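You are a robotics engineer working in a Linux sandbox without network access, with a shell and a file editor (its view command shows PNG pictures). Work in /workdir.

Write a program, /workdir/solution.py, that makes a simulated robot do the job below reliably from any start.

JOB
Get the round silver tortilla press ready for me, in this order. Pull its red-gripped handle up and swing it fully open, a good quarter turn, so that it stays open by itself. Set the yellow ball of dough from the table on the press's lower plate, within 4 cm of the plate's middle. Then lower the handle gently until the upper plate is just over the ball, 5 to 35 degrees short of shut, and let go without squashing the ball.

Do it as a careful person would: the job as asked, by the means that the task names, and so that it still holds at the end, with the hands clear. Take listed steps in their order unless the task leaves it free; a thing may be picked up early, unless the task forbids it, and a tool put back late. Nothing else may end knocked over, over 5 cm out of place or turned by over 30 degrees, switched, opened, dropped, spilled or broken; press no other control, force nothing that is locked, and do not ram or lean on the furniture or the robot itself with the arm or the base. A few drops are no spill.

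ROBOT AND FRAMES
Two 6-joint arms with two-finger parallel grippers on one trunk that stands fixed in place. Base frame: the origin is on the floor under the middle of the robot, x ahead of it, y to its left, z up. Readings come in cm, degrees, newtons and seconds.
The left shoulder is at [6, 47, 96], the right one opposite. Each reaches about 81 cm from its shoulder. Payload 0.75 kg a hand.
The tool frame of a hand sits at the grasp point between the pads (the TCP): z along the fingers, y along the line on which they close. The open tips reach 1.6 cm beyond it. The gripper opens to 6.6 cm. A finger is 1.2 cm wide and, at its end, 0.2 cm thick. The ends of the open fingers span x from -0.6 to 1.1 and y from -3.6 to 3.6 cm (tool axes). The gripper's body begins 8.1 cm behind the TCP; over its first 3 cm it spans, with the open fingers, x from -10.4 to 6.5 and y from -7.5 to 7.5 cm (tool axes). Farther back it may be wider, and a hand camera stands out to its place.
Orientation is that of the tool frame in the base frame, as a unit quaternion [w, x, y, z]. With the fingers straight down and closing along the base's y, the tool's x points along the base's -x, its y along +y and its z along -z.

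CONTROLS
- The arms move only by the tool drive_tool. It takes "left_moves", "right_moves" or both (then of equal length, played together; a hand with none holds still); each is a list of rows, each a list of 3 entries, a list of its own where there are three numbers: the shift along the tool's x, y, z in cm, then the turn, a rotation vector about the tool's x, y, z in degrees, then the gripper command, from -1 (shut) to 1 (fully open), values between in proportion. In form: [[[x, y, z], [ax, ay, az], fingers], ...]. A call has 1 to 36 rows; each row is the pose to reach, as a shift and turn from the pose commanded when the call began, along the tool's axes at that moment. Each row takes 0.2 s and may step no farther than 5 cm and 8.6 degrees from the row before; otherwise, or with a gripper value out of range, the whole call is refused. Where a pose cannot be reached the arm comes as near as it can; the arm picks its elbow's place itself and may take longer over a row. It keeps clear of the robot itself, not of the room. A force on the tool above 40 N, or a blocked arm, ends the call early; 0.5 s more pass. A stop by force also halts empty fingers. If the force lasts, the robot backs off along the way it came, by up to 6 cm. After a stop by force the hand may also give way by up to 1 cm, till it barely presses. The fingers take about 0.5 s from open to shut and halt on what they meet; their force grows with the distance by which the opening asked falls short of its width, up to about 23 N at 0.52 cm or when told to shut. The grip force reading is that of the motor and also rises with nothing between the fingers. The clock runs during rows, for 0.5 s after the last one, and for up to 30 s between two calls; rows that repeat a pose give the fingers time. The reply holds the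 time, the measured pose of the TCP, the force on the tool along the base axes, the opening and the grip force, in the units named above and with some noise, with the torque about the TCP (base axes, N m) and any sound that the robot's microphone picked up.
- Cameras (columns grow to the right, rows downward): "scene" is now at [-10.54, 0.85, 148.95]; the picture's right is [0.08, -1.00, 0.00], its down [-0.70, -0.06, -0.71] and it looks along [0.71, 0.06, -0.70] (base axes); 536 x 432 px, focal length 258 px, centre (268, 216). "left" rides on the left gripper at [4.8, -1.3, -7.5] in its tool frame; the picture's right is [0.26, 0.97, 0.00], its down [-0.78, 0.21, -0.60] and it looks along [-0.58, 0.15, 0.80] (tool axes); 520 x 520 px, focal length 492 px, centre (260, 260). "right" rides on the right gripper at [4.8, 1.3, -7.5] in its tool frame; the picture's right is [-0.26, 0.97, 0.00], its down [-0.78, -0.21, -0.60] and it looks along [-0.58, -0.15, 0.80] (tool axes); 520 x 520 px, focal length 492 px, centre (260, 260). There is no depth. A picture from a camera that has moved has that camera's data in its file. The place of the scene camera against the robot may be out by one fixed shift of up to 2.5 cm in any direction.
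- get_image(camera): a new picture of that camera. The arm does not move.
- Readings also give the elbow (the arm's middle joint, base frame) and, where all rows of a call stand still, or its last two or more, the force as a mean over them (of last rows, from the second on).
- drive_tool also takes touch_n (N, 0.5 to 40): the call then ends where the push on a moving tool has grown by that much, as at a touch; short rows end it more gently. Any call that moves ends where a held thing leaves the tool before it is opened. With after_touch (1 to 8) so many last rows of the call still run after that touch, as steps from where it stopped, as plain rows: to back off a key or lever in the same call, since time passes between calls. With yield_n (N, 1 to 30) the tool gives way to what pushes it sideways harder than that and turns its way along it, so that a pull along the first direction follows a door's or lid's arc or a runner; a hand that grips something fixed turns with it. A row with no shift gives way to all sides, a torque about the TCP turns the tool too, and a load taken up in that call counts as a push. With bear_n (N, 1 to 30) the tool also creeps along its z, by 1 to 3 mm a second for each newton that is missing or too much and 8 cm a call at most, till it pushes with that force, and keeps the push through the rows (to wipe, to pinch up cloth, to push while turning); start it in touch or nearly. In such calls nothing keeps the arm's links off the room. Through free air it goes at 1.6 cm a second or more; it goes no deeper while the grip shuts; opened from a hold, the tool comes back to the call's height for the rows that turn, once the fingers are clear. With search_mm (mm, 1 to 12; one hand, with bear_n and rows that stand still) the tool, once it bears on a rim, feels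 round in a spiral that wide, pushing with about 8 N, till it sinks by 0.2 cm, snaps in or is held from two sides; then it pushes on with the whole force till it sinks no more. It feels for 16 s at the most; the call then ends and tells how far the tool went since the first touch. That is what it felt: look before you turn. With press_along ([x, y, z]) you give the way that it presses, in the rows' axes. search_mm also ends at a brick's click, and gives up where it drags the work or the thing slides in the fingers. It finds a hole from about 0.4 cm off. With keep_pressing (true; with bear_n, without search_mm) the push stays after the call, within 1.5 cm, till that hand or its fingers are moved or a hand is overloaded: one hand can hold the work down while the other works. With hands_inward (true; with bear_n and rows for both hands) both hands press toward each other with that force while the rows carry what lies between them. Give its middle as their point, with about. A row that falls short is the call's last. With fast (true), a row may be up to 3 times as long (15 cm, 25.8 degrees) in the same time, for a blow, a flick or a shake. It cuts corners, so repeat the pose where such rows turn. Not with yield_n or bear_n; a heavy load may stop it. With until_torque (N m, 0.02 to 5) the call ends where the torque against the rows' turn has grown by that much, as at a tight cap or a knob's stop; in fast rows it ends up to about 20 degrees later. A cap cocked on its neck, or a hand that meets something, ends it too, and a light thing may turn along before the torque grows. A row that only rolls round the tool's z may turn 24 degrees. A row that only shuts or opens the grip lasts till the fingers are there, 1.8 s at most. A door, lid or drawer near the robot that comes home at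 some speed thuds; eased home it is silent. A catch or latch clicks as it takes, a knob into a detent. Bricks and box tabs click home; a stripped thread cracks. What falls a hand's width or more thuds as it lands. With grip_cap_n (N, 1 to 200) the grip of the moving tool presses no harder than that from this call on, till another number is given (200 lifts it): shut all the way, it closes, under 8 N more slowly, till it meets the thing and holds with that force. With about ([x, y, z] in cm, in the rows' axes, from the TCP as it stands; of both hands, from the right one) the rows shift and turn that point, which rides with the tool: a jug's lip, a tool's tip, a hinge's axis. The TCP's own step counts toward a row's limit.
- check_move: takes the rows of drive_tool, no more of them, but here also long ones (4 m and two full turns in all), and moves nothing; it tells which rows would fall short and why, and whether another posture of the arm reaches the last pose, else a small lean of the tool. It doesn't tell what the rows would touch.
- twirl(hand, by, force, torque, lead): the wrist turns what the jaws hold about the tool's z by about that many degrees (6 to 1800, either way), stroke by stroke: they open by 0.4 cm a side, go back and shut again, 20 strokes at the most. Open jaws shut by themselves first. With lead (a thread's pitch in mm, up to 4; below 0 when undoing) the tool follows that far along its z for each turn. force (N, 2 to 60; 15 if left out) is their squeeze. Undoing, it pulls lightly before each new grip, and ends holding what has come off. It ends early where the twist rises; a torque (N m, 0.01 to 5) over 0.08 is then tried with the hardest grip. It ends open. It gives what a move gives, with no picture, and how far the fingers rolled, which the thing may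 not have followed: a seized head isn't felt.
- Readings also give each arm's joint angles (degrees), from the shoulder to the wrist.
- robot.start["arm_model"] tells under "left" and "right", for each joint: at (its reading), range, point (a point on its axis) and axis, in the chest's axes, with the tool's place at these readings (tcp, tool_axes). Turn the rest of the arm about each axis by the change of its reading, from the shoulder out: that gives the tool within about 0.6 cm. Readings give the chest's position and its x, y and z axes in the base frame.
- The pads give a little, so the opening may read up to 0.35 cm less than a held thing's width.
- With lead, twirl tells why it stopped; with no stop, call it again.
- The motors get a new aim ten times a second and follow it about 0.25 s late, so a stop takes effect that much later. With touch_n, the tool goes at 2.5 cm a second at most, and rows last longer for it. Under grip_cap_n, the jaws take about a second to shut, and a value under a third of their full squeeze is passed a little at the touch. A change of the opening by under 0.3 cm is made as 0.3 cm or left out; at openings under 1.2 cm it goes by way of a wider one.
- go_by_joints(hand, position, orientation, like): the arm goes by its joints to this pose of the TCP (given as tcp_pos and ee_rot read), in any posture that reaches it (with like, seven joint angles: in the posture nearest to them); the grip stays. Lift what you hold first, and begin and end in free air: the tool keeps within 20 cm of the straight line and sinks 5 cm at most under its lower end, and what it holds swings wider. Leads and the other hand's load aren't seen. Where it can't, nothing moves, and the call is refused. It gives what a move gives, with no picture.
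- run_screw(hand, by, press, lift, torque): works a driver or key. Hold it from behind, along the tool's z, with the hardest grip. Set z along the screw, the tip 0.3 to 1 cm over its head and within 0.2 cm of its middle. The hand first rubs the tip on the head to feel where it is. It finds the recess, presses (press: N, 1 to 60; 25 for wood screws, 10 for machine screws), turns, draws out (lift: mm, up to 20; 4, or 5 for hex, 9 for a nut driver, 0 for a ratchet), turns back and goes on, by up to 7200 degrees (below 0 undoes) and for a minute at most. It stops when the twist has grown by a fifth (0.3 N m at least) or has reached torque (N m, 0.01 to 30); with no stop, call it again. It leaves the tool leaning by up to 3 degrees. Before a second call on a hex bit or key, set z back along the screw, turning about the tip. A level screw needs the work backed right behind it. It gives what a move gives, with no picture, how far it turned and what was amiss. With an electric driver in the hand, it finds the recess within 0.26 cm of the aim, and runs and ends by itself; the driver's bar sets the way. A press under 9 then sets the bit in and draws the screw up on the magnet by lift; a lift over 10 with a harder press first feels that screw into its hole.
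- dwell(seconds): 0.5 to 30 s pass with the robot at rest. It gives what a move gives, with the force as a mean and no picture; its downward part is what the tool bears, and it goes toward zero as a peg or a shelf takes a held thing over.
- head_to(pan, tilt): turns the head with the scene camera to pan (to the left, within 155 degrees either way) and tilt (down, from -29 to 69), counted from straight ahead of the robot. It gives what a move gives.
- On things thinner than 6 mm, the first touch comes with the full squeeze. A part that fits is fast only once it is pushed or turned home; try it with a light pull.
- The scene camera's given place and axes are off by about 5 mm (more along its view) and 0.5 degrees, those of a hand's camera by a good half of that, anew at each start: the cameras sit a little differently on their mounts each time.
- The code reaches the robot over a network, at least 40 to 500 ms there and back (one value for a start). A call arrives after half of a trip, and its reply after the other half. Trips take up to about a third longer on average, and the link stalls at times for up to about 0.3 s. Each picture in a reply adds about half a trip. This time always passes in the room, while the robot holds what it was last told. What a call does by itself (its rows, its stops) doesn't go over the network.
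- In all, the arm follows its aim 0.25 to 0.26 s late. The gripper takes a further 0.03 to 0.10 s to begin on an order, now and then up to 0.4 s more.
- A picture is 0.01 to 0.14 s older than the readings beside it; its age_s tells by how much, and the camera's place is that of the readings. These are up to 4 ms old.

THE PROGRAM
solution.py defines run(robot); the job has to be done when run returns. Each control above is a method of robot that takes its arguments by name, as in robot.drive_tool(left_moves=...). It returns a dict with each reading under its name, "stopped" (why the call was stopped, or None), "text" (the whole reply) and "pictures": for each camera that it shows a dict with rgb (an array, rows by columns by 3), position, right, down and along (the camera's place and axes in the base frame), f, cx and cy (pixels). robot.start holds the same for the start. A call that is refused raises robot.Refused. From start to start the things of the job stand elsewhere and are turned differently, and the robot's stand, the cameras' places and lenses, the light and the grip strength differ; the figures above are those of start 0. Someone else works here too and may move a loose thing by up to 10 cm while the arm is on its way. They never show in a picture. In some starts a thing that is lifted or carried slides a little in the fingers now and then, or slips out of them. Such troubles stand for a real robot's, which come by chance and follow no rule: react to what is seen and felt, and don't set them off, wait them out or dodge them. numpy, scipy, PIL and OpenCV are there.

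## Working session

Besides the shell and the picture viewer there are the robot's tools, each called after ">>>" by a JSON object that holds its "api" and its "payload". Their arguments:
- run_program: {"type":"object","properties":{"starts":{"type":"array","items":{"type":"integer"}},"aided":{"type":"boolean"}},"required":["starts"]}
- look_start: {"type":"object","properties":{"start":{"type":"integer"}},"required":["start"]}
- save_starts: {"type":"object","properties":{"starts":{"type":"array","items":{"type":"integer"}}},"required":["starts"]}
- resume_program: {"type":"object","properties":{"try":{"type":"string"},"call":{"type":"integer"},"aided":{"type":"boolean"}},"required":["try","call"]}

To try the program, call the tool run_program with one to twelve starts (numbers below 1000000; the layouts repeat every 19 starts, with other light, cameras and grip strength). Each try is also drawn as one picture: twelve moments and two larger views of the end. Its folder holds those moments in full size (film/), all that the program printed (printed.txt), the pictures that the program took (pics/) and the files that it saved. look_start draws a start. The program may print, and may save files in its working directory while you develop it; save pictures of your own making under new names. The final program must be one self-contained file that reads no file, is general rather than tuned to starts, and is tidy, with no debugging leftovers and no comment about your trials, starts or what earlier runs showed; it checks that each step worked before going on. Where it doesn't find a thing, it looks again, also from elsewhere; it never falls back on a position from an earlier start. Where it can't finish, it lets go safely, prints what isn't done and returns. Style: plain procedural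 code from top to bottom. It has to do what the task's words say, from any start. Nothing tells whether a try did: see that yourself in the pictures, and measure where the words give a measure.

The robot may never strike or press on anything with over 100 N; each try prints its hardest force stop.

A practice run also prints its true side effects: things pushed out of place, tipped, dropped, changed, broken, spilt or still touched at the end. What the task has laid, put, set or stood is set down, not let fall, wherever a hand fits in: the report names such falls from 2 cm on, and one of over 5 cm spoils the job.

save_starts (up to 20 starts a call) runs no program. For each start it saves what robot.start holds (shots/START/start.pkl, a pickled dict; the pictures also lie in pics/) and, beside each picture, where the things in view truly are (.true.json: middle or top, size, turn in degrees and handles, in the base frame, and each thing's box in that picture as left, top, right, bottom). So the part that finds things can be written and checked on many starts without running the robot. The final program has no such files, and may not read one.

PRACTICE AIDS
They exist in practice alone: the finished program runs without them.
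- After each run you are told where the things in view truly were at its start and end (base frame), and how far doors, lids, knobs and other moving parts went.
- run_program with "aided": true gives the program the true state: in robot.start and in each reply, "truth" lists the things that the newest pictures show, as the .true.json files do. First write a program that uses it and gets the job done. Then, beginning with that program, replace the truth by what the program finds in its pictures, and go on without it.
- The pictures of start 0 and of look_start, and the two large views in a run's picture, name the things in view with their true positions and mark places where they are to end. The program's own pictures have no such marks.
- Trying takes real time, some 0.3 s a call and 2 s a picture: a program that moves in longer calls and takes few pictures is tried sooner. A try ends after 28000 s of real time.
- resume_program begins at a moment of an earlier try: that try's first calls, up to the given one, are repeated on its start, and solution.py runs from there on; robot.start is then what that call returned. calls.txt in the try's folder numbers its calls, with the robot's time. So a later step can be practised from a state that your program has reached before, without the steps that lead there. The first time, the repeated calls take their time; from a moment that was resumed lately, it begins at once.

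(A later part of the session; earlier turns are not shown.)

>>> {"api": "run_program", "payload": {"starts": [3001,3002,3003,3004,3005,3006,3007,3008,3009,3010,3011,3012]}}

```text
start 3001: the program ran to its end; ended at 253 s after 115 calls; force stops 0; side effects: none; picture: runs/034_start3001/film.png
truly, at the start (base frame, cm): tortilla press lever middle [43.0, -3.4, 80.6], turned to -0.0 degrees (shut 0.0, open 105.0); masa ball middle [38.2, -26.2, 77.6], turned 168.0 degrees; tortilla press plate top [43.0, -5.0, 78.8], turned 180.0 degrees; tortilla press middle [43.0, -5.2, 79.5], turned 180.0 degrees
truly, at the end (base frame, cm): tortilla press lever middle [43.0, -4.0, 83.7], turned to 15.1 degrees (shut 0.0, open 105.0)
truly, parts that move: tortilla press lever turns from 0 (shut) to 105 (open) degrees: -0 at the start, -0 to 105 on the way, 15.1 at the end
Done: the ball is on the plate and the handle rests 14 degrees short of shut.

start 3002: the program ran to its end; ended at 242 s after 113 calls; force stops 0; side effects: none; picture: runs/034_start3002/film.png
truly, at the start (base frame, cm): tortilla press lever middle [43.0, 1.6, 80.6], turned to -0.0 degrees (shut 0.0, open 105.0); masa ball middle [50.5, -34.7, 77.6], turned 137.0 degrees; tortilla press plate top [43.0, 0.0, 78.8], turned 180.0 degrees
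truly, at the end (base frame, cm): tortilla press lever middle [43.0, 1.0, 83.8], turned to 15.5 degrees (shut 0.0, open 105.0); masa ball middle [43.8, 0.8, 80.4], turned 141.0 degrees
truly, parts that move: tortilla press lever turns from 0 (shut) to 105 (open) degrees: -0 at the start, -0 to 105 on the way, 15.5 at the end
Done: the ball is on the plate and the handle rests 15 degrees short of shut.

start 3003: the program ran to its end; ended at 242 s after 110 calls; force stops 0; side effects: none; picture: runs/034_start3003/film.png
truly, at the start (base frame, cm): tortilla press lever middle [43.0, 1.6, 80.6], turned to -0.0 degrees (shut 0.0, open 105.0); masa ball middle [46.6, -30.3, 77.6], turned -50.0 degrees; tortilla press plate top [43.0, 0.0, 78.8], turned 180.0 degrees; tortilla press middle [43.0, -0.2, 79.5], turned 180.0 degrees
truly, at the end (base frame, cm): tortilla press lever middle [43.0, 1.1, 83.6], turned to 14.7 degrees (shut 0.0, open 105.0); masa ball middle [42.8, 1.4, 80.4], turned -57.0 degrees
truly, parts that move: tortilla press lever turns from 0 (shut) to 105 (open) degrees: -0 at the start, -0 to 105 on the way, 14.7 at the end
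Done: the ball is on the plate and the handle rests 14 degrees short of shut.

start 3004: the program ran to its end; ended at 350 s after 147 calls; force stops 0; side effects: none; picture: runs/034_start3004/film.png
truly, at the start (base frame, cm): tortilla press lever middle [38.0, 1.6, 80.6], turned to -0.0 degrees (shut 0.0, open 105.0); masa ball middle [34.2, -21.2, 77.6], turned -32.0 degrees; tortilla press plate top [38.0, 0.0, 78.8], turned 180.0 degrees; tortilla press middle [38.0, -0.2, 79.5], turned 180.0 degrees
truly, at the end (base frame, cm): tortilla press lever middle [38.0, 1.0, 83.8], turned to 15.5 degrees (shut 0.0, open 105.0); spoon middle [58.0, -49.0, 76.4], turned -180.0 degrees; dried corn canister middle [57.0, -63.5, 81.5], turned -90.0 degrees
truly, parts that move: tortilla press lever turns from 0 (shut) to 105 (open) degrees: -0 at the start, -0 to 105 on the way, 15.5 at the end
Done: the ball is on the plate and the handle rests 17 degrees short of shut.

start 3005: the program ran to its end; ended at 320 s after 150 calls; force stops 0; side effects: none; picture: runs/034_start3005/film.png
truly, at the start (base frame, cm): tortilla press lever middle [33.0, 1.6, 80.6], turned to -0.0 degrees (shut 0.0, open 105.0); masa ball middle [41.1, -18.2, 77.6], turned 54.0 degrees; tortilla press plate top [33.0, 0.0, 78.8], turned 180.0 degrees; tortilla press middle [33.0, -0.2, 79.5], turned 180.0 degrees; dried corn canister middle [52.0, -63.5, 81.5], turned -90.0 degrees; spoon middle [53.0, -49.0, 76.4], turned -180.0 degrees
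truly, at the end (base frame, cm): tortilla press lever middle [33.0, 0.9, 84.0], turned to 16.6 degrees (shut 0.0, open 105.0); masa ball middle [32.9, 0.1, 80.4], turned 46.0 degrees; spoon middle [53.0, -49.0, 76.4], turned -180.0 degrees; plantain chunk middle [55.7, 46.6, 78.7], turned 90.0 degrees; dried corn canister middle [52.0, -63.5, 81.5], turned -90.0 degrees; plantain chunk middle [58.0, 50.7, 78.7], turned 90.0 degrees; orange half middle [54.0, 27.5, 78.9], turned 90.0 degrees; side plate middle [58.0, 48.0, 76.6], turned 90.0 degrees; plantain chunk middle [60.4, 46.7, 78.7], turned 90.0 degrees
truly, parts that move: tortilla press lever turns from 0 (shut) to 105 (open) degrees: -0 at the start, -0 to 105 on the way, 16.6 at the end
Done: the ball is on the plate and the handle rests 14 degrees short of shut.

start 3006: the program ran to its end; ended at 265 s after 114 calls; force stops 0; side effects: none; picture: runs/034_start3006/film.png
truly, at the start (base frame, cm): tortilla press lever middle [38.0, -3.4, 80.6], turned to -0.0 degrees (shut 0.0, open 105.0); masa ball middle [41.5, -38.4, 77.6], turned -75.0 degrees; tortilla press plate top [38.0, -5.0, 78.8], turned 180.0 degrees; tortilla press middle [38.0, -5.2, 79.5], turned 180.0 degrees
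truly, at the end (base frame, cm): tortilla press lever middle [38.0, -4.0, 83.8], turned to 15.8 degrees (shut 0.0, open 105.0); spoon middle [58.0, -54.0, 76.4], turned -180.0 degrees
truly, parts that move: tortilla press lever turns from 0 (shut) to 105 (open) degrees: -0 at the start, -0 to 105 on the way, 15.8 at the end
Done: the ball is on the plate and the handle rests 16 degrees short of shut.

start 3007: the program ran to its end; ended at 276 s after 121 calls; force stops 0; side effects: none; picture: runs/034_start3007/film.png
truly, at the start (base frame, cm): tortilla press lever middle [43.0, 6.6, 80.6], turned to -0.0 degrees (shut 0.0, open 105.0); masa ball middle [42.1, -19.6, 77.6], turned 30.0 degrees; tortilla press plate top [43.0, 5.0, 78.8], turned 180.0 degrees
truly, at the end (base frame, cm): tortilla press lever middle [43.0, 6.0, 83.6], turned to 14.9 degrees (shut 0.0, open 105.0); masa ball middle [43.5, 6.2, 80.4], turned 23.0 degrees; tortilla press plate top [43.0, 5.0, 78.8], turned 180.0 degrees
truly, parts that move: tortilla press lever turns from 0 (shut) to 105 (open) degrees: -0 at the start, -0 to 105 on the way, 14.9 at the end
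Done: the ball is on the plate and the handle rests 16 degrees short of shut.

start 3008: the program ran to its end; ended at 224 s after 104 calls; force stops 0; side effects: none; picture: runs/034_start3008/film.png
truly, at the start (base frame, cm): tortilla press lever middle [43.0, 1.6, 80.6], turned to -0.0 degrees (shut 0.0, open 105.0); masa ball middle [44.4, -37.0, 77.6], turned 90.0 degrees; tortilla press plate top [43.0, 0.0, 78.8], turned 180.0 degrees
truly, at the end (base frame, cm): tortilla press lever middle [43.0, 1.1, 83.6], turned to 14.9 degrees (shut 0.0, open 105.0)
truly, parts that move: tortilla press lever turns from 0 (shut) to 105 (open) degrees: -0 at the start, -0 to 105 on the way, 14.9 at the end
Done: the ball is on the plate and the handle rests 13 degrees short of shut.

start 3009: the program ran to its end; ended at 277 s after 128 calls; force stops 0; side effects: none; picture: runs/034_start3009/film.png
truly, at the start (base frame, cm): tortilla press lever middle [38.0, 6.6, 80.6], turned to -0.0 degrees (shut 0.0, open 105.0); masa ball middle [41.9, -21.6, 77.6], turned 24.0 degrees; tortilla press plate top [38.0, 5.0, 78.8], turned 180.0 degrees; tortilla press middle [38.0, 4.8, 79.5], turned 180.0 degrees
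truly, at the end (base frame, cm): tortilla press lever middle [38.0, 6.0, 83.7], turned to 15.3 degrees (shut 0.0, open 105.0); masa ball middle [38.0, 6.0, 80.4], turned 44.0 degrees; dried corn canister middle [57.0, -58.5, 81.5], turned -90.0 degrees; spoon middle [58.0, -44.0, 76.4], turned -180.0 degrees; plantain chunk middle [60.7, 51.6, 78.7], turned 90.0 degrees
truly, parts that move: tortilla press lever turns from 0 (shut) to 105 (open) degrees: -0 at the start, -0 to 105 on the way, 15.3 at the end
Done: the ball is on the plate and the handle rests 14 degrees short of shut.

start 3010: the program ran to its end; ended at 295 s after 141 calls; force stops 0; side effects: none; picture: runs/034_start3010/film.png
truly, at the start (base frame, cm): tortilla press lever middle [43.0, 6.6, 80.6], turned to -0.0 degrees (shut 0.0, open 105.0); masa ball middle [48.3, -12.0, 77.6], turned 71.0 degrees; tortilla press plate top [43.0, 5.0, 78.8], turned 180.0 degrees
truly, at the end (base frame, cm): tortilla press lever middle [43.0, 6.1, 83.6], turned to 14.8 degrees (shut 0.0, open 105.0); masa ball middle [43.3, 6.3, 80.4], turned 85.0 degrees
truly, parts that move: tortilla press lever turns from 0 (shut) to 105 (open) degrees: -0 at the start, -0 to 105 on the way, 14.8 at the end
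Done: the ball is on the plate and the handle rests 14 degrees short of shut.

start 3011: the program ran to its end; ended at 244 s after 116 calls; force stops 0; side effects: none; picture: runs/034_start3011/film.png
truly, at the start (base frame, cm): tortilla press lever middle [48.0, -3.4, 80.6], turned to -0.0 degrees (shut 0.0, open 105.0); masa ball middle [43.6, -39.2, 77.6], turned -28.0 degrees; tortilla press plate top [48.0, -5.0, 78.8], turned 180.0 degrees
truly, at the end (base frame, cm): tortilla press lever middle [48.0, -4.0, 83.7], turned to 15.4 degrees (shut 0.0, open 105.0)
truly, parts that move: tortilla press lever turns from 0 (shut) to 105 (open) degrees: -0 at the start, -0 to 105 on the way, 15.4 at the end
Done: the ball is on the plate and the handle rests 15 degrees short of shut.

start 3012: the program ran to its end; ended at 220 s after 117 calls; force stops 0; side effects: none; picture: runs/034_start3012/film.png
truly, at the start (base frame, cm): tortilla press lever middle [43.0, 6.6, 80.6], turned to -0.0 degrees (shut 0.0, open 105.0); masa ball middle [46.3, -23.8, 77.6], turned -22.0 degrees; tortilla press plate top [43.0, 5.0, 78.8], turned 180.0 degrees; tortilla press middle [43.0, 4.8, 79.5], turned 180.0 degrees
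truly, at the end (base frame, cm): tortilla press lever middle [43.0, 6.0, 83.8], turned to 15.9 degrees (shut 0.0, open 105.0); masa ball middle [42.8, 5.6, 80.4], turned -12.0 degrees; tortilla press plate top [43.0, 5.0, 78.8], turned -180.0 degrees
truly, parts that move: tortilla press lever turns from 0 (shut) to 105 (open) degrees: -0 at the start, -0 to 105 on the way, 15.9 at the end
Done: the ball is on the plate and the handle rests 15 degrees short of shut.
```

```bash
cd /workdir; md5sum solution.py; for s in $(seq 3001 3012); do d=runs/034_start$s; echo "== $s: dwell $(grep -c dwell $d/calls.txt)  pics $(ls $d/pics/*.png | wc -l)"; cat $d/printed.txt; done; ls runs/034_start3001 runs/034_start3001/film; ls runs/034_start3001/pics | tail -20; cat dev/mont.py
```

```text
203ed2481c7f98d024c408163e7f4dcd  solution.py
== 3001: dwell 0  pics 40
Done: the ball is on the plate and the handle rests 14 degrees short of shut.
== 3002: dwell 0  pics 39
Done: the ball is on the plate and the handle rests 15 degrees short of shut.
== 3003: dwell 0  pics 38
Done: the ball is on the plate and the handle rests 14 degrees short of shut.
== 3004: dwell 0  pics 49
Done: the ball is on the plate and the handle rests 17 degrees short of shut.
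== 3005: dwell 0  pics 50
Done: the ball is on the plate and the handle rests 14 degrees short of shut.
== 3006: dwell 0  pics 36
Done: the ball is on the plate and the handle rests 16 degrees short of shut.
== 3007: dwell 0  pics 42
Done: the ball is on the plate and the handle rests 16 degrees short of shut.
== 3008: dwell 0  pics 33
Done: the ball is on the plate and the handle rests 13 degrees short of shut.
== 3009: dwell 0  pics 41
Done: the ball is on the plate and the handle rests 14 degrees short of shut.
== 3010: dwell 0  pics 46
Done: the ball is on the plate and the handle rests 14 degrees short of shut.
== 3011: dwell 0  pics 38
Done: the ball is on the plate and the handle rests 15 degrees short of shut.
== 3012: dwell 0  pics 38
Done: the ball is on the plate and the handle rests 15 degrees short of shut.
runs/034_start3001:
calls.txt
film
film.png
pics
printed.txt
solution.py

runs/034_start3001/film:
00_0s.png
01_15s.png
02_35s.png
03_57s.png
04_79s.png
05_97s.png
06_116s.png
07_138s.png
08_158s.png
09_198s.png
10_236s.png
11_253s.png
118_right.json
118_right.png
121_right.json
121_right.png
123_right.json
123_right.png
125_right.json
125_right.png
127_right.json
127_right.png
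129_right.json
129_right.png
131_right.json
131_right.png
134_right.json
134_right.png
136_right.json
136_right.png
142_scene.json
142_scene.png
import sys,glob
from PIL import Image, ImageDraw
def mont(files,out,cols=3,size=None):
    ims=[Image.open(f).convert('RGB') for f in files]
    w=size or 536;h=int(w*520/536)
    W=Image.new('RGB',(w*cols,h*((len(ims)+cols-1)//cols)))
    for i,(f,im) in enumerate(zip(files,ims)):
        k=w/536;im=im.resize((int(im.width*k),int(im.height*k)),Image.LANCZOS) if k!=1 else im
        ImageDraw.Draw(im).text((3,3),f.split('/')[-1],fill=(0,255,255))
        W.paste(im,(w*(i%cols),h*(i//cols)))
    W.save(out)
if __name__=='__main__':
    cols=int(sys.argv[1]);size=int(sys.argv[2]);mont(sys.argv[3:],'/tmp/m.png',cols,size)
```

View /workdir/runs/034_start3004/film.png

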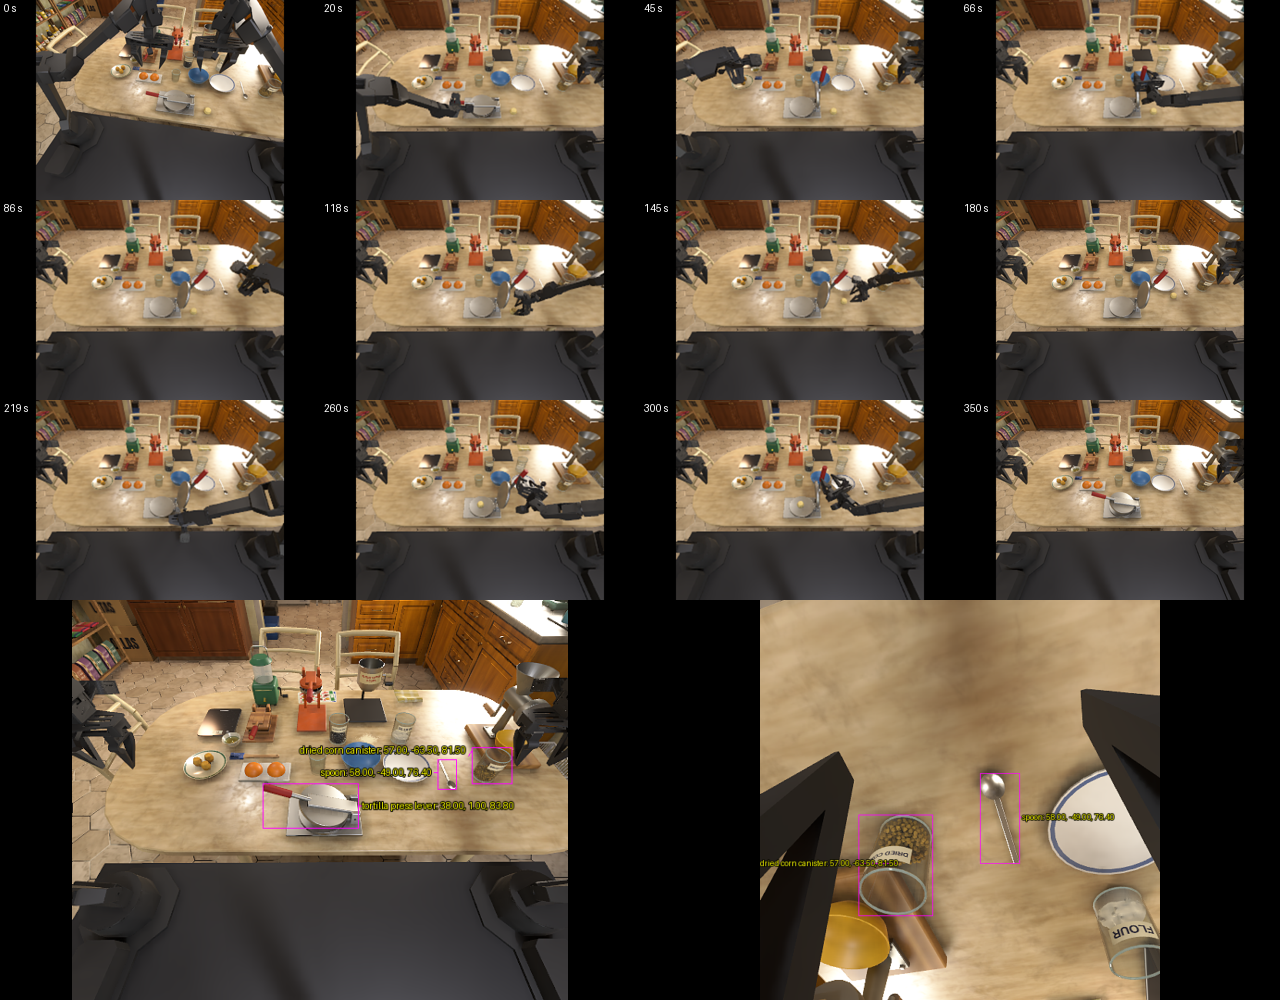

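```bash
cd /workdir; sed -n 420,860p solution.py
```

```text
        seen = np.isfinite(rows).sum(axis=1)
        value = np.sort(rows, axis=1)[np.arange(len(rows)), (share * np.maximum(seen - 1, 0)).astype(int)]
        return np.where(seen >= 0.4 * rows.shape[1], value, np.nan)

    inner = np.hstack([values(yellow, 0.25, 5), values(yellow, 0.62, 12)])
    outer = values(yellow, 1.4, 24)
    darker = quantile(values(light, 1.4, 12), 0.5) - quantile(values(light, 0.4, 7), 0.7)
    score = quantile(inner, 0.15) - quantile(outer, 0.85) - 0.5 * np.maximum(darker - 0.15, 0)
    return np.nan_to_num(score, nan=-1.0)


def rest_height(press, places):
    """Height of the ball's middle where it rests at these places: on table, base or lower plate."""
    local = to_press(press, places)
    on_base = np.all((local[..., :2] > BASE[0, :2]) & (local[..., :2] < BASE[1, :2]), axis=-1)
    floor = np.where(norm(local[..., :2]) < PLATE_RADIUS, PLATE_Z, np.where(on_base, BASE[1, 2], 0.0))
    return press.origin[2] + floor + BALL_HALF_HEIGHT


def find_ball(pic, press, hidden=None):
    """The ball's middle in a picture, or None. It is sought on and round the press, and widely on the hinge's side."""
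    x, y = np.meshgrid(np.arange(-17, 20, 0.4), np.arange(-52, 22, 0.4))
    places = press.origin + np.stack([x, y, np.zeros_like(x)], -1)[(x < 13) | (y < BASE[0, 1])]
    places[:, 2] = rest_height(press, places)
    score = ball_match(pic, places, hidden)
    best = np.argmax(score)
    if score[best] < 0.08:
        return None
    near = (norm(places[:, :2] - places[best, :2]) < 2) & (score > 0.6 * score[best])
    return np.r_[places[near, :2].mean(axis=0), places[best, 2]]


def finger_mask(pic, pos, rot, opening):
    """The pixels that the hand's own fingers cover, with a margin."""
    mask = np.zeros(pic["rgb"].shape[:2], np.uint8)
    for side in (-1, 1):
        corners = [(x, side * (opening / 2 + y), z)
                   for z, xs, ys in ((1.7, (-0.6, 0.7), (0, 0.25)), (-4.5, (-2.6, 2.8), (0, 2.6)))
                   for x in xs for y in ys]
        pixels = project(pic, pos + np.array(corners) @ rot.T)
        cv2.fillConvexPoly(mask, cv2.convexHull(np.round(pixels).astype(np.int32)), 1)
    return cv2.dilate(mask, np.ones((35, 35), np.uint8)) > 0


def outline(mask, hidden, seed):
    """Free boundary pixels of the patch of a mask that most overlaps the convex polygon seed."""
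    mask = cv2.morphologyEx(mask.astype(np.uint8), cv2.MORPH_OPEN, np.ones((5, 5), np.uint8))
    count, labels = cv2.connectedComponents(mask)
    wanted = cv2.fillConvexPoly(np.zeros_like(mask), cv2.convexHull(np.round(seed).astype(np.int32)), 1)
    overlap = np.bincount(labels[wanted > 0], minlength=count + 1)[1:]
    if overlap.max() < 150:
        return np.empty((0, 2))
    patch = (labels == 1 + np.argmax(overlap)).astype(np.uint8)
    contours, _ = cv2.findContours(patch, cv2.RETR_EXTERNAL, cv2.CHAIN_APPROX_NONE)
    points = max(contours, key=len)[:, 0]
    inside = np.all((points > 3) & (points < np.array(mask.shape[::-1]) - 4), axis=1)
    return points[inside & ~hidden[points[:, 1], points[:, 0]]][::2] + 0.5


def fit_outline(pic, points, shape, start, doubt):
    """Fit a convex shape, whose first parameters are its place, to boundary pixels.

    Gives the parameters and the share of the pixels that fit.
    """
    def misses(values):
        corners = project(pic, shape(values))
        corners = corners[cv2.convexHull(corners.astype(np.float32), returnPoints=False)[:, 0]]
        sides = np.roll(corners, -1, axis=0) - corners
        normals = np.c_[sides[:, 1], -sides[:, 0]] / norm(sides)[:, None]
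        return (points @ normals.T - (corners * normals).sum(axis=1)).max(axis=1) + 0.5

    values, blur = start, max(4.0, 0.13 * pic["f"] / norm(start[:3] - pic["position"]))
    for loss, scale in (("soft_l1", 1.5 * blur), ("cauchy", 0.5 * blur)):
        values = least_squares(lambda v: np.r_[misses(v), 4 * (v - start) / doubt], values,
                               loss=loss, f_scale=scale, x_scale=doubt, max_nfev=40).x
    return values, np.mean(abs(misses(values)) < blur)


def locate_grip(pic, hidden, middle, axes, doubt):
    """The grip's middle and axes from a hand camera, given where it is expected; or None."""
    octagon = ring(GRIP_RADIUS, 0, 8) @ turn("z", 22.5)
    corners = np.vstack([octagon[:, [0, 2, 1]] + [0, end * GRIP_LENGTH / 2, 0] for end in (-1, 1)])

    def leaning(values):
        return axes @ as_matrix([values[3], 0, values[4]])

    def shape(values):
        return values[:3] + corners @ leaning(values).T

    seed = project(pic, middle + np.vstack([corners + [x, 0, z] for x in (-doubt, doubt)
                                            for z in (-doubt, doubt)]) @ axes.T)
    points = outline(redness(pic, 1.0) > 0.3, hidden, seed)
    if len(points) < 60:
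        return None
    aside = (points.mean(axis=0) - project(pic, middle)) * ((middle - pic["position"]) @ pic["along"]) / pic["f"]
    for shift in (np.zeros(3), aside @ [pic["right"], pic["down"]], -2.5 * axes[:, 1], 2.5 * axes[:, 1]):
        values, share = fit_outline(pic, points, shape, np.r_[middle + shift, 0, 0], np.r_[[doubt] * 3, 4, 4])
        if share > 0.7 and norm(values[:3] - middle) < 4 * doubt + 1 and norm(values[3:]) < 25:
            return values[:3], leaning(values)
    return None


def locate_ball(pic, hidden, middle, doubt):
    """The ball's middle from a hand camera, given where it is expected; or None. It may lie on its side."""
    red, green, blue = log_colours(pic, 1.0)
    colours = np.where(hidden, np.nan, [0.5 * green, 2 * (green - blue), 3 * (red - green)])
    upright = np.vstack([ring(BALL_RADIUS, 0), *(ring(BALL_END_RADIUS, z * BALL_HALF_HEIGHT) for z in (-1, 1))])
    sight = middle - pic["position"]

    def outline_match(shape, places, spread):
        pixels = project(pic, places[0] + shape)
        hull = cv2.convexHull(pixels.astype(np.float32), returnPoints=False)[:, 0]
        hull = np.r_[hull, hull[0]]
        way = np.r_[0, np.cumsum(norm(np.diff(pixels[hull], axis=0)))]
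        rim = np.stack([np.interp(np.linspace(0, way[-1], 80), way, c) for c in shape[hull].T], -1)
        pixels = project(pic, places[:, None] + rim)
        gap = max(0.7 * spread * pic["f"] / norm(sight), 2.0) * edge_normals(pixels[0])
        step = np.stack([sample(c, pixels - gap, np.nan) - sample(c, pixels + gap, np.nan) for c in colours], -1)
        yellower = step[..., 1] - step[..., 2]
        match = norm(step) / (norm(step) + 0.12) + 0.5 * yellower / (abs(yellower) + 0.2)
        strayed = 0.05 * (norm(places - middle) / doubt) ** 2
        return np.nansum(match, axis=1) / np.maximum(np.isfinite(match).sum(axis=1), 40) - strayed

    def best_fit(shapes):
        fits = [refine(partial(outline_match, shape), start, np.geomspace(0.4, 0.02, 8), axes)
                for shape in shapes for start in starts]
        return max(fits, key=lambda fit: fit[1])

    steps = np.linspace(-doubt, doubt, 21)
    places = middle + np.array(list(itertools.product(steps, steps, (-1, 0, 1))))
    starts = middle, places[np.argmax(ball_match(pic, places, hidden))]
    axes = np.array([pic["right"], pic["down"], 0.7 * sight / BALL_RADIUS])
    found, match = best_fit([upright])
    other, other_match = best_fit(upright @ turn("x", BALL_TIPPED) @ turn("z", np.arange(0, 360, 30)))
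    if other_match > match + 0.06:
        found, match = other, other_match
    return found if match > 0.7 and abs(found[2] - middle[2]) < 4.5 else None


def camera_error(pic, pos, rot, hand, opening):
    """How far a hand camera is from its given place, in the tool frame, judged by its open fingers."""
    light = np.log(cv2.GaussianBlur(np.max(pic["rgb"], axis=2).astype(np.float32), (0, 0), 1.2) + 10)
    edges, sides = [], []
    for side in (-1, 1):
        corners = np.array([[1.57, 0.52, -1.0], [0.84, 0.02, 1.62], [-0.17, 0, 1.62], [-0.69, 0, -2.0]])
        corners[3, 0] -= 0.24 * side * SIDE[hand]
        corners[:, 1] = side * (corners[:, 1] + opening / 2)
        edges += list(np.linspace(corners[:-1], corners[1:], 12, axis=1)[:, 1:-1])
        sides += [-side] * 3

    def contrast(errors, spread):
        pixels = project(pic, pos + (np.array(edges) - errors[:, None, None]) @ rot.T)
        gap = max(30 * spread, 1.2) * np.array(sides)[:, None, None] * edge_normals(pixels)
        step = sample(light, pixels + gap, np.nan) - sample(light, pixels - gap, np.nan)
        return np.nan_to_num(step).clip(-1, 1).mean(axis=(1, 2))

    error, match = refine(contrast, np.zeros(3), np.geomspace(0.3, 0.01, 9))
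    return error if match > 0.25 and norm(error) < 1.3 else np.zeros(3)


# ---------------------------------------------------------------- planning

def line(start, end, step, degrees=6.0):
    """Poses on the straight way from one pose to another, without the first."""
    twist = as_vector(start[1].T @ end[1])
    count = int(max(norm(end[0] - start[0]) / step, norm(twist) / degrees)) + 1
    shares = np.linspace(0, 1, count + 1)[1:]
    return start[0] + np.outer(shares, end[0] - start[0]), start[1] @ as_matrix(np.outer(shares, twist))


def spaced(pos, rot, step, degrees=6.0):
    """Poses picked from a fine path so that no step is much longer than given."""
    turned = norm(as_vector(inverse(rot[:-1]) @ rot[1:]))
    way = np.r_[0, np.cumsum(np.maximum(norm(np.diff(pos, axis=0)) / step, turned / degrees))]
    shares = np.linspace(0, 1, int(way[-1]) + 4)[1:]
    shares = shares - 0.04 * np.sin(2 * np.pi * shares)
    picks = np.minimum(np.searchsorted(way, shares * way[-1]), len(way) - 1)
    return pos[picks], rot[picks]


def plan_travel(hand, start, goal, press):
    """Poses from one pose to another, joint by joint, round whatever is in the way; or None."""
    rng = np.random.default_rng(0)
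    first, last = posture(hand, *start)[0], posture(hand, *goal)[0]
    vias = [(first + last) / 2]
    for spread in (0.3, 0.6, 1.0):
        vias += list(vias[0] + spread * rng.normal(size=(50, 6)) * [25, 25, 25, 25, 25, 15])
    vias = np.clip(vias, [-30, -60, 30, -170, 14, -170], [90, 66, 160, 170, 122, 170])

    def paths(vias, count):
        s = np.linspace(0, 1, count)[:, None]
        bulge = vias[:, None] - (first + last) / 2
        return forward(hand, first + s * (last - first) + 4 * s * (1 - s) * bulge)

    pos, rot = paths(vias, 25)
    free = clearance(hand, pos, rot, press, press.angle, "travel")
    wanted = np.minimum.reduce([np.full(free.shape, 6.0), free[:, :1] + 0.3 * norm(pos - pos[:, :1]),
                                free[:, -1:] + 0.3 * norm(pos - pos[:, -1:])])
    lack = (wanted - free).max(axis=1)
    outside = np.maximum(np.max(-pos[..., 1] * SIDE[hand], axis=1) - 25, 0)
    best = np.argmin(30 * (lack + outside) + norm(np.diff(pos, axis=1)).sum(axis=1))
    if lack[best] > 3:
        return None
    pos, rot = paths(vias[best:best + 1], 600)
    return spaced(pos[0], rot[0], 2.8)


def on_grip(press, hold, angles):
    """Tool poses that hold the grip at these angles of the lever.

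    A hold is (swing round the grip, lean along it, roll, place along it, drift). The drift is swing
    that is added on the way up, with the grip turning between the fingers; it lengthens the reach.
    """
    swing, lean, roll, along, drift = np.moveaxis(np.asarray(hold, float)[..., None], -2, 0)
    angles = np.atleast_1d(angles)
    axes = grip_axes(press, angles)
    swing = swing + drift * np.clip((angles - 20) / (UPRIGHT - 20), 0, 1)
    rot = axes @ turn("y", -swing) @ turn("x", -lean) @ DOWN @ turn("z", roll + 90)
    middle = from_press(press, swung(GRIP, angles))
    return middle + along[..., None] * axes[..., 1] - rotate(rot, GRIP_HELD), rot


def lever_angle(press, hold, pos):
    """The lever's angle when a hand that holds it is at this place."""
    angles = np.arange(-10, 120, 0.25)
    return angles[np.argmin(norm(on_grip(press, hold, angles)[0] - pos))]


def plan_stroke(hand, press, end, marks):
    """The merit of the hold that takes the lever to this angle with most to spare, and that hold or None.

    marks are (hold, bonus) pairs that favour or shun the holds like them. All holds are from the side,
    with one finger under the grip.
    """
    lowering = end < press.angle
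    holds = np.array(list(itertools.product(np.arange(30, 91, 7.5), np.arange(-25, 16, 5), (0, 180),
                                            (-2.7, -1.3, 0, 1.5), (0, 20, 40, 55, 70, 85))))
    if lowering:
        holds = holds[(holds[:, 0] >= 45) & (holds[:, 3] <= 0)]
    stroke = np.linspace(press.angle, end, 12)
    angles = np.r_[stroke[0], stroke[0], stroke, stroke[-1]]
    backs = np.vstack([GRIP_LOOKS, np.zeros((len(stroke), 3)), [0, 0, RETREAT]])
    pos, rot = on_grip(press, holds, angles)
    pos = pos - rotate(rot, backs)
    spare = ease(hand, pos, rot)
    fit = spare > 0
    if fit.any():
        free = [clearance(hand, pos[fit, i], rot[fit, i], press, angle, "handle") for i, angle in enumerate(angles)]
        spare[fit] = np.minimum(spare[fit], np.min(free, axis=0) - 1.4)
    liking = ((0.012 if lowering else 0.003) * holds[:, 0] - 0.01 * abs(holds[:, 1])
              - 0.07 * abs(holds[:, 3]) - 0.01 * holds[:, 4] * np.maximum(45 / holds[:, 0], 1) ** 2)
    for hold, bonus in marks:
        liking += bonus * (norm((holds - hold) / [16, 11, 90, 3, 60]) < 1)
    merit = np.where(spare > 0, np.minimum(spare, 2.0) + liking, -np.inf)
    return merit.max(), tuple(holds[np.argmax(merit)]) if np.any(spare > 0) else None


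def plan_carry(press, ball, grasp, place):
    """A way for the held ball, level, to over a place. Gives its merit and the tool's places and axes, or None.

    The way has six corners (x, y, z, turn), and its last leg is level. It leads round the open lever and
    keeps low and clear of the edges of table and press, since a ball that falls on an edge rolls away.
    """
    begin, end = (np.r_[to_press(press, spot + [0, 0, HOVER]), 0] for spot in (ball, place))
    blend = np.maximum(1 - abs(np.linspace(0, 5, 5 * LEG + 1)[:, None] - np.arange(6)), 0)
    last_leg = (end - begin) * [1, 1, 0, 0] / max(norm((end - begin)[:2]) / abs(LANE), 1.0)
    corners = np.vstack([np.linspace(begin, end - last_leg, 5), end])
    if begin[1] < PIVOT[1] < end[1]:
        corners[1:5, :3] = [(max(begin[0] - 4, LANE), min(begin[1], -27), begin[2]), (LANE, -21, end[2] - 1),
                            (LANE, -8, end[2] - 1), (LANE, -2, end[2])]
        corners[2:, 3] = -10 - np.degrees(np.arctan2(grasp[1, 2], grasp[0, 2]))

    def ways(tries):
        way = blend @ tries.reshape(-1, 6, 4)
        rot = turn("z", way[..., 3]) @ grasp
        return way, from_press(press, way[..., :3]) - rotate(rot, BALL_HELD), rot

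    def merit(tries, _):
        way, pos, rot = ways(tries)
        tight = np.maximum(1.6 - clearance("right", pos, rot, press, press.angle, "carry"), 0)
        strained = np.maximum(1.3 - ease("right", pos, rot), 0)
        drop = way[..., 2] + press.origin[2] - rest_height(press, from_press(press, way[..., :3]))
        beside = box_distance(way * [1, 1, 0, 0], *BASE)
        brink = np.clip((3.8 - beside) / 1.5, 0, 1) * np.clip((norm(way[..., :2]) - 6.5) / 2, 0, 1)
        risk = (0.015 + 0.002 * drop ** 2 + 0.03 * np.maximum(drop - HIGHEST_CARRY, 0) ** 2
                + 0.015 * brink * way[..., 2] + 0.03 * np.maximum(LANE - way[..., 0], 0) ** 2)
        on_the_way = (risk[:, 1:] * norm(np.diff(way, axis=1) * [1, 1, 1, 0.2])).sum(axis=1)
        return -1.5 * (tight ** 2).max(axis=1) - 0.2 * (tight ** 2).sum(axis=1) - strained - on_the_way

    freedom = np.diag(np.ravel([(0, 0, 0, 0), (3, 3, 0.3, 10), (0.5, 2, 1, 8), (0.3, 1, 1, 8), (0.3, 0.7, 0, 8),
                                (0, 0, 0, 10)]))
    best, score = refine(merit, corners.ravel(), np.geomspace(1.0, 0.1, 12), freedom)
    _, (pos,), (rot,) = ways(best)
    spare = min(ease("right", pos, rot), clearance("right", pos, rot, press, press.angle, "carry").min() - 0.3)
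    return (score, pos, rot) if spare > 0 else None


def plan_pick(press, ball, place):
    """The merit of the best grasp of the ball by which it can be set at a place, and the tool's axes or None."""
    tilt, heading, roll = np.array(list(itertools.product((12, 23, 31, 38, 46), range(0, 360, 15), (0, 180)))).T
    rot = turn("z", heading) @ turn("y", -tilt) @ DOWN @ turn("z", roll)
    backs = np.vstack([BALL_LOOKS, BALL_HELD])
    rots = np.broadcast_to(rot[:, None], (len(rot), len(backs), 3, 3))
    pos = ball - rotate(rots, backs)
    spare = np.minimum(ease("right", pos, rots), clearance("right", pos, rots, press, press.angle, "ball").min(axis=1))
    liking = np.minimum(spare - 2.0, 0) + 0.3 * np.cos(np.radians(heading)) - 0.005 * abs(tilt - 26)
    best = (-np.inf, None)
    for kind in itertools.product(set(tilt), set(roll)):
        i = np.argmax(np.where((tilt == kind[0]) & (roll == kind[1]), liking, -np.inf))
        carry = plan_carry(press, ball, rot[i], place) if spare[i] > 0 and liking[i] > best[0] else None
        if carry and liking[i] + carry[0] > best[0]:
            best = (liking[i] + carry[0], rot[i])
    return best


def plan_look(press, spot):
    """A pose of the right hand from which its camera has a free view of the table round a spot."""
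    tilt, heading = np.array(list(itertools.product(range(-20, 41, 10), range(-60, 91, 15)))).T
    rot = turn("z", heading) @ turn("y", -tilt) @ DOWN
    pos = spot - rotate(rot, TABLE_LOOK)
    sight = np.linspace(pos, spot, 10)[:-2]
    blocked = np.minimum(press_distance(to_press(press, sight), press.angle), box_distance(sight, *TRUNK))
    spare = np.min([ease("right", pos[:, None], rot[:, None]), blocked.min(axis=0) - 1,
                    clearance("right", pos, rot, press, press.angle, "travel") - 3], axis=0)
    best = np.argmax(np.minimum(spare, 3) - 0.02 * abs(tilt) - 0.01 * abs(heading))
    return pos[best], rot[best]


# ---------------------------------------------------------------- moving

def tool_pose(rig, hand):
    w, x, y, z = rig.reading[hand + "_ee_rot"]
    return np.array(rig.reading[hand + "_tcp_pos"], float), Rotation.from_quat([x, y, z, w]).as_matrix()


def opening(rig, hand):
    return rig.reading[hand + "_gripper_width"]


def drive(rig, hand, pos, rot, jaws=None, **options):
    """Play one row for each pose. Tells whether the arm got through all of them."""
    jaws = np.broadcast_to(rig.jaws[hand] if jaws is None else jaws, len(pos))
    for first in range(0, len(pos), 22):
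        part = slice(first, first + 22)
        here, axes = rig.aim[hand]
        rows = [[shift.tolist(), twist.tolist(), float(jaw)] for shift, twist, jaw
                in zip((pos[part] - here) @ axes, as_vector(axes.T @ rot[part]), jaws[part])]
        try:
            rig.reading = rig.robot.drive_tool(**{hand + "_moves": rows}, **options)
        except rig.robot.Refused:
            return False
        rig.jaws[hand] = rows[-1][2]
        if rig.reading["stopped"] or "out of reach" in rig.reading["text"]:
            rig.aim[hand] = tool_pose(rig, hand)
            return False
        rig.aim[hand] = pos[part][-1], rot[part][-1]
    return True


def set_jaws(rig, hand, jaws, **options):
    """Move the fingers through these commands, one a row, while the hand stands still."""
    pos, rot = rig.aim[hand]
    return drive(rig, hand, np.tile(pos, (len(jaws), 1)), np.tile(rot, (len(jaws), 1, 1)), jaws, **options)


def lead(rig, hand):
    """By how much the command is ahead of the soft arm: a shift and a turn."""
    (pos, rot), (aim_pos, aim_rot) = tool_pose(rig, hand), rig.aim[hand]
    shift, twist = aim_pos - pos, as_vector(aim_rot @ rot.T)
    return shift / max(norm(shift) / 3.0, 1.0), as_matrix(twist / max(norm(twist) / 4.0, 1.0))


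def glide(rig, hand, pos, rot, step=1.0):
    """Go straight to a pose, keeping the command's lead so that the hand itself gets there."""
    shift, twist = lead(rig, hand)
    return drive(rig, hand, *line(rig.aim[hand], (pos + shift, twist @ rot), step))


def settle(rig, hand, pos, rot, within=0.25, step=1.0):
    """Go straight to a pose and make up for what the arm falls short. Tells whether it is there."""
    for _ in range(4):
        if norm(pos - tool_pose(rig, hand)[0]) < within or not glide(rig, hand, pos, rot, step):
            break
    return norm(pos - tool_pose(rig, hand)[0]) < within + 0.6


def back_off(rig, hand, distance=RETREAT):
    pos, rot = tool_pose(rig, hand)
    return glide(rig, hand, pos - distance * rot[:, 2], rot)


def follow(rig, hand, pos, rot):
    """Play a path, and take it up again where joint friction has set off a stop. Tells whether it got through."""
    holding = opening(rig, hand)
    for _ in range(3):
        if drive(rig, hand, pos, rot):
            return True
        here, axes = tool_pose(rig, hand)
        done = np.argmin(norm(pos - here) + norm(as_vector(axes.T @ rot)) / 10)
        if opening(rig, hand) < holding - 0.7 or norm(pos[done] - here) > 3:
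            break
        join = line((here, axes), (pos[done], rot[done]), 0.7, 3.0)
        pos, rot = np.concatenate([join[0], pos[done + 1:]]), np.concatenate([join[1], rot[done + 1:]])
    return False


def travel(rig, hand, pos, rot, press):
    """Go to a pose through free air. Tells whether the hand is there."""
    for _ in range(3):
        way = plan_travel(hand, rig.aim[hand], (pos + SAG, rot), press)
        if way is None:
            break
        if drive(rig, hand, *way):
            return True
        here, axes = tool_pose(rig, hand)
        glide(rig, hand, here + [0, 0, 3], axes)
    return False


def park(rig, hand):
    """Bring a hand to rest at the robot's side, out of the scene camera's view of the table."""
    rest = np.array([29.0, 45.0 * SIDE[hand], 110.0])
    if norm(tool_pose(rig, hand)[0] - rest) < 8:
        return
    unseen = SimpleNamespace(origin=np.array([45.0, 0.0, TABLE_Z]), yaw=0.0, angle=0.0)
    for _ in range(2):
        if travel(rig, hand, rest, DOWN, press_for(rig, hand) if rig.press else unseen):
            return
        back_off(rig, hand)
    raise NotDone(f"the {hand} arm can't get clear")


# ---------------------------------------------------------------- looking

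def as_arrays(pic):
    return dict(pic, **{key: np.array(pic[key], float) for key in ("position", "right", "down", "along")})


def picture(rig, camera):
    return as_arrays(rig.robot.get_image(camera=camera)["pictures"][camera])
```

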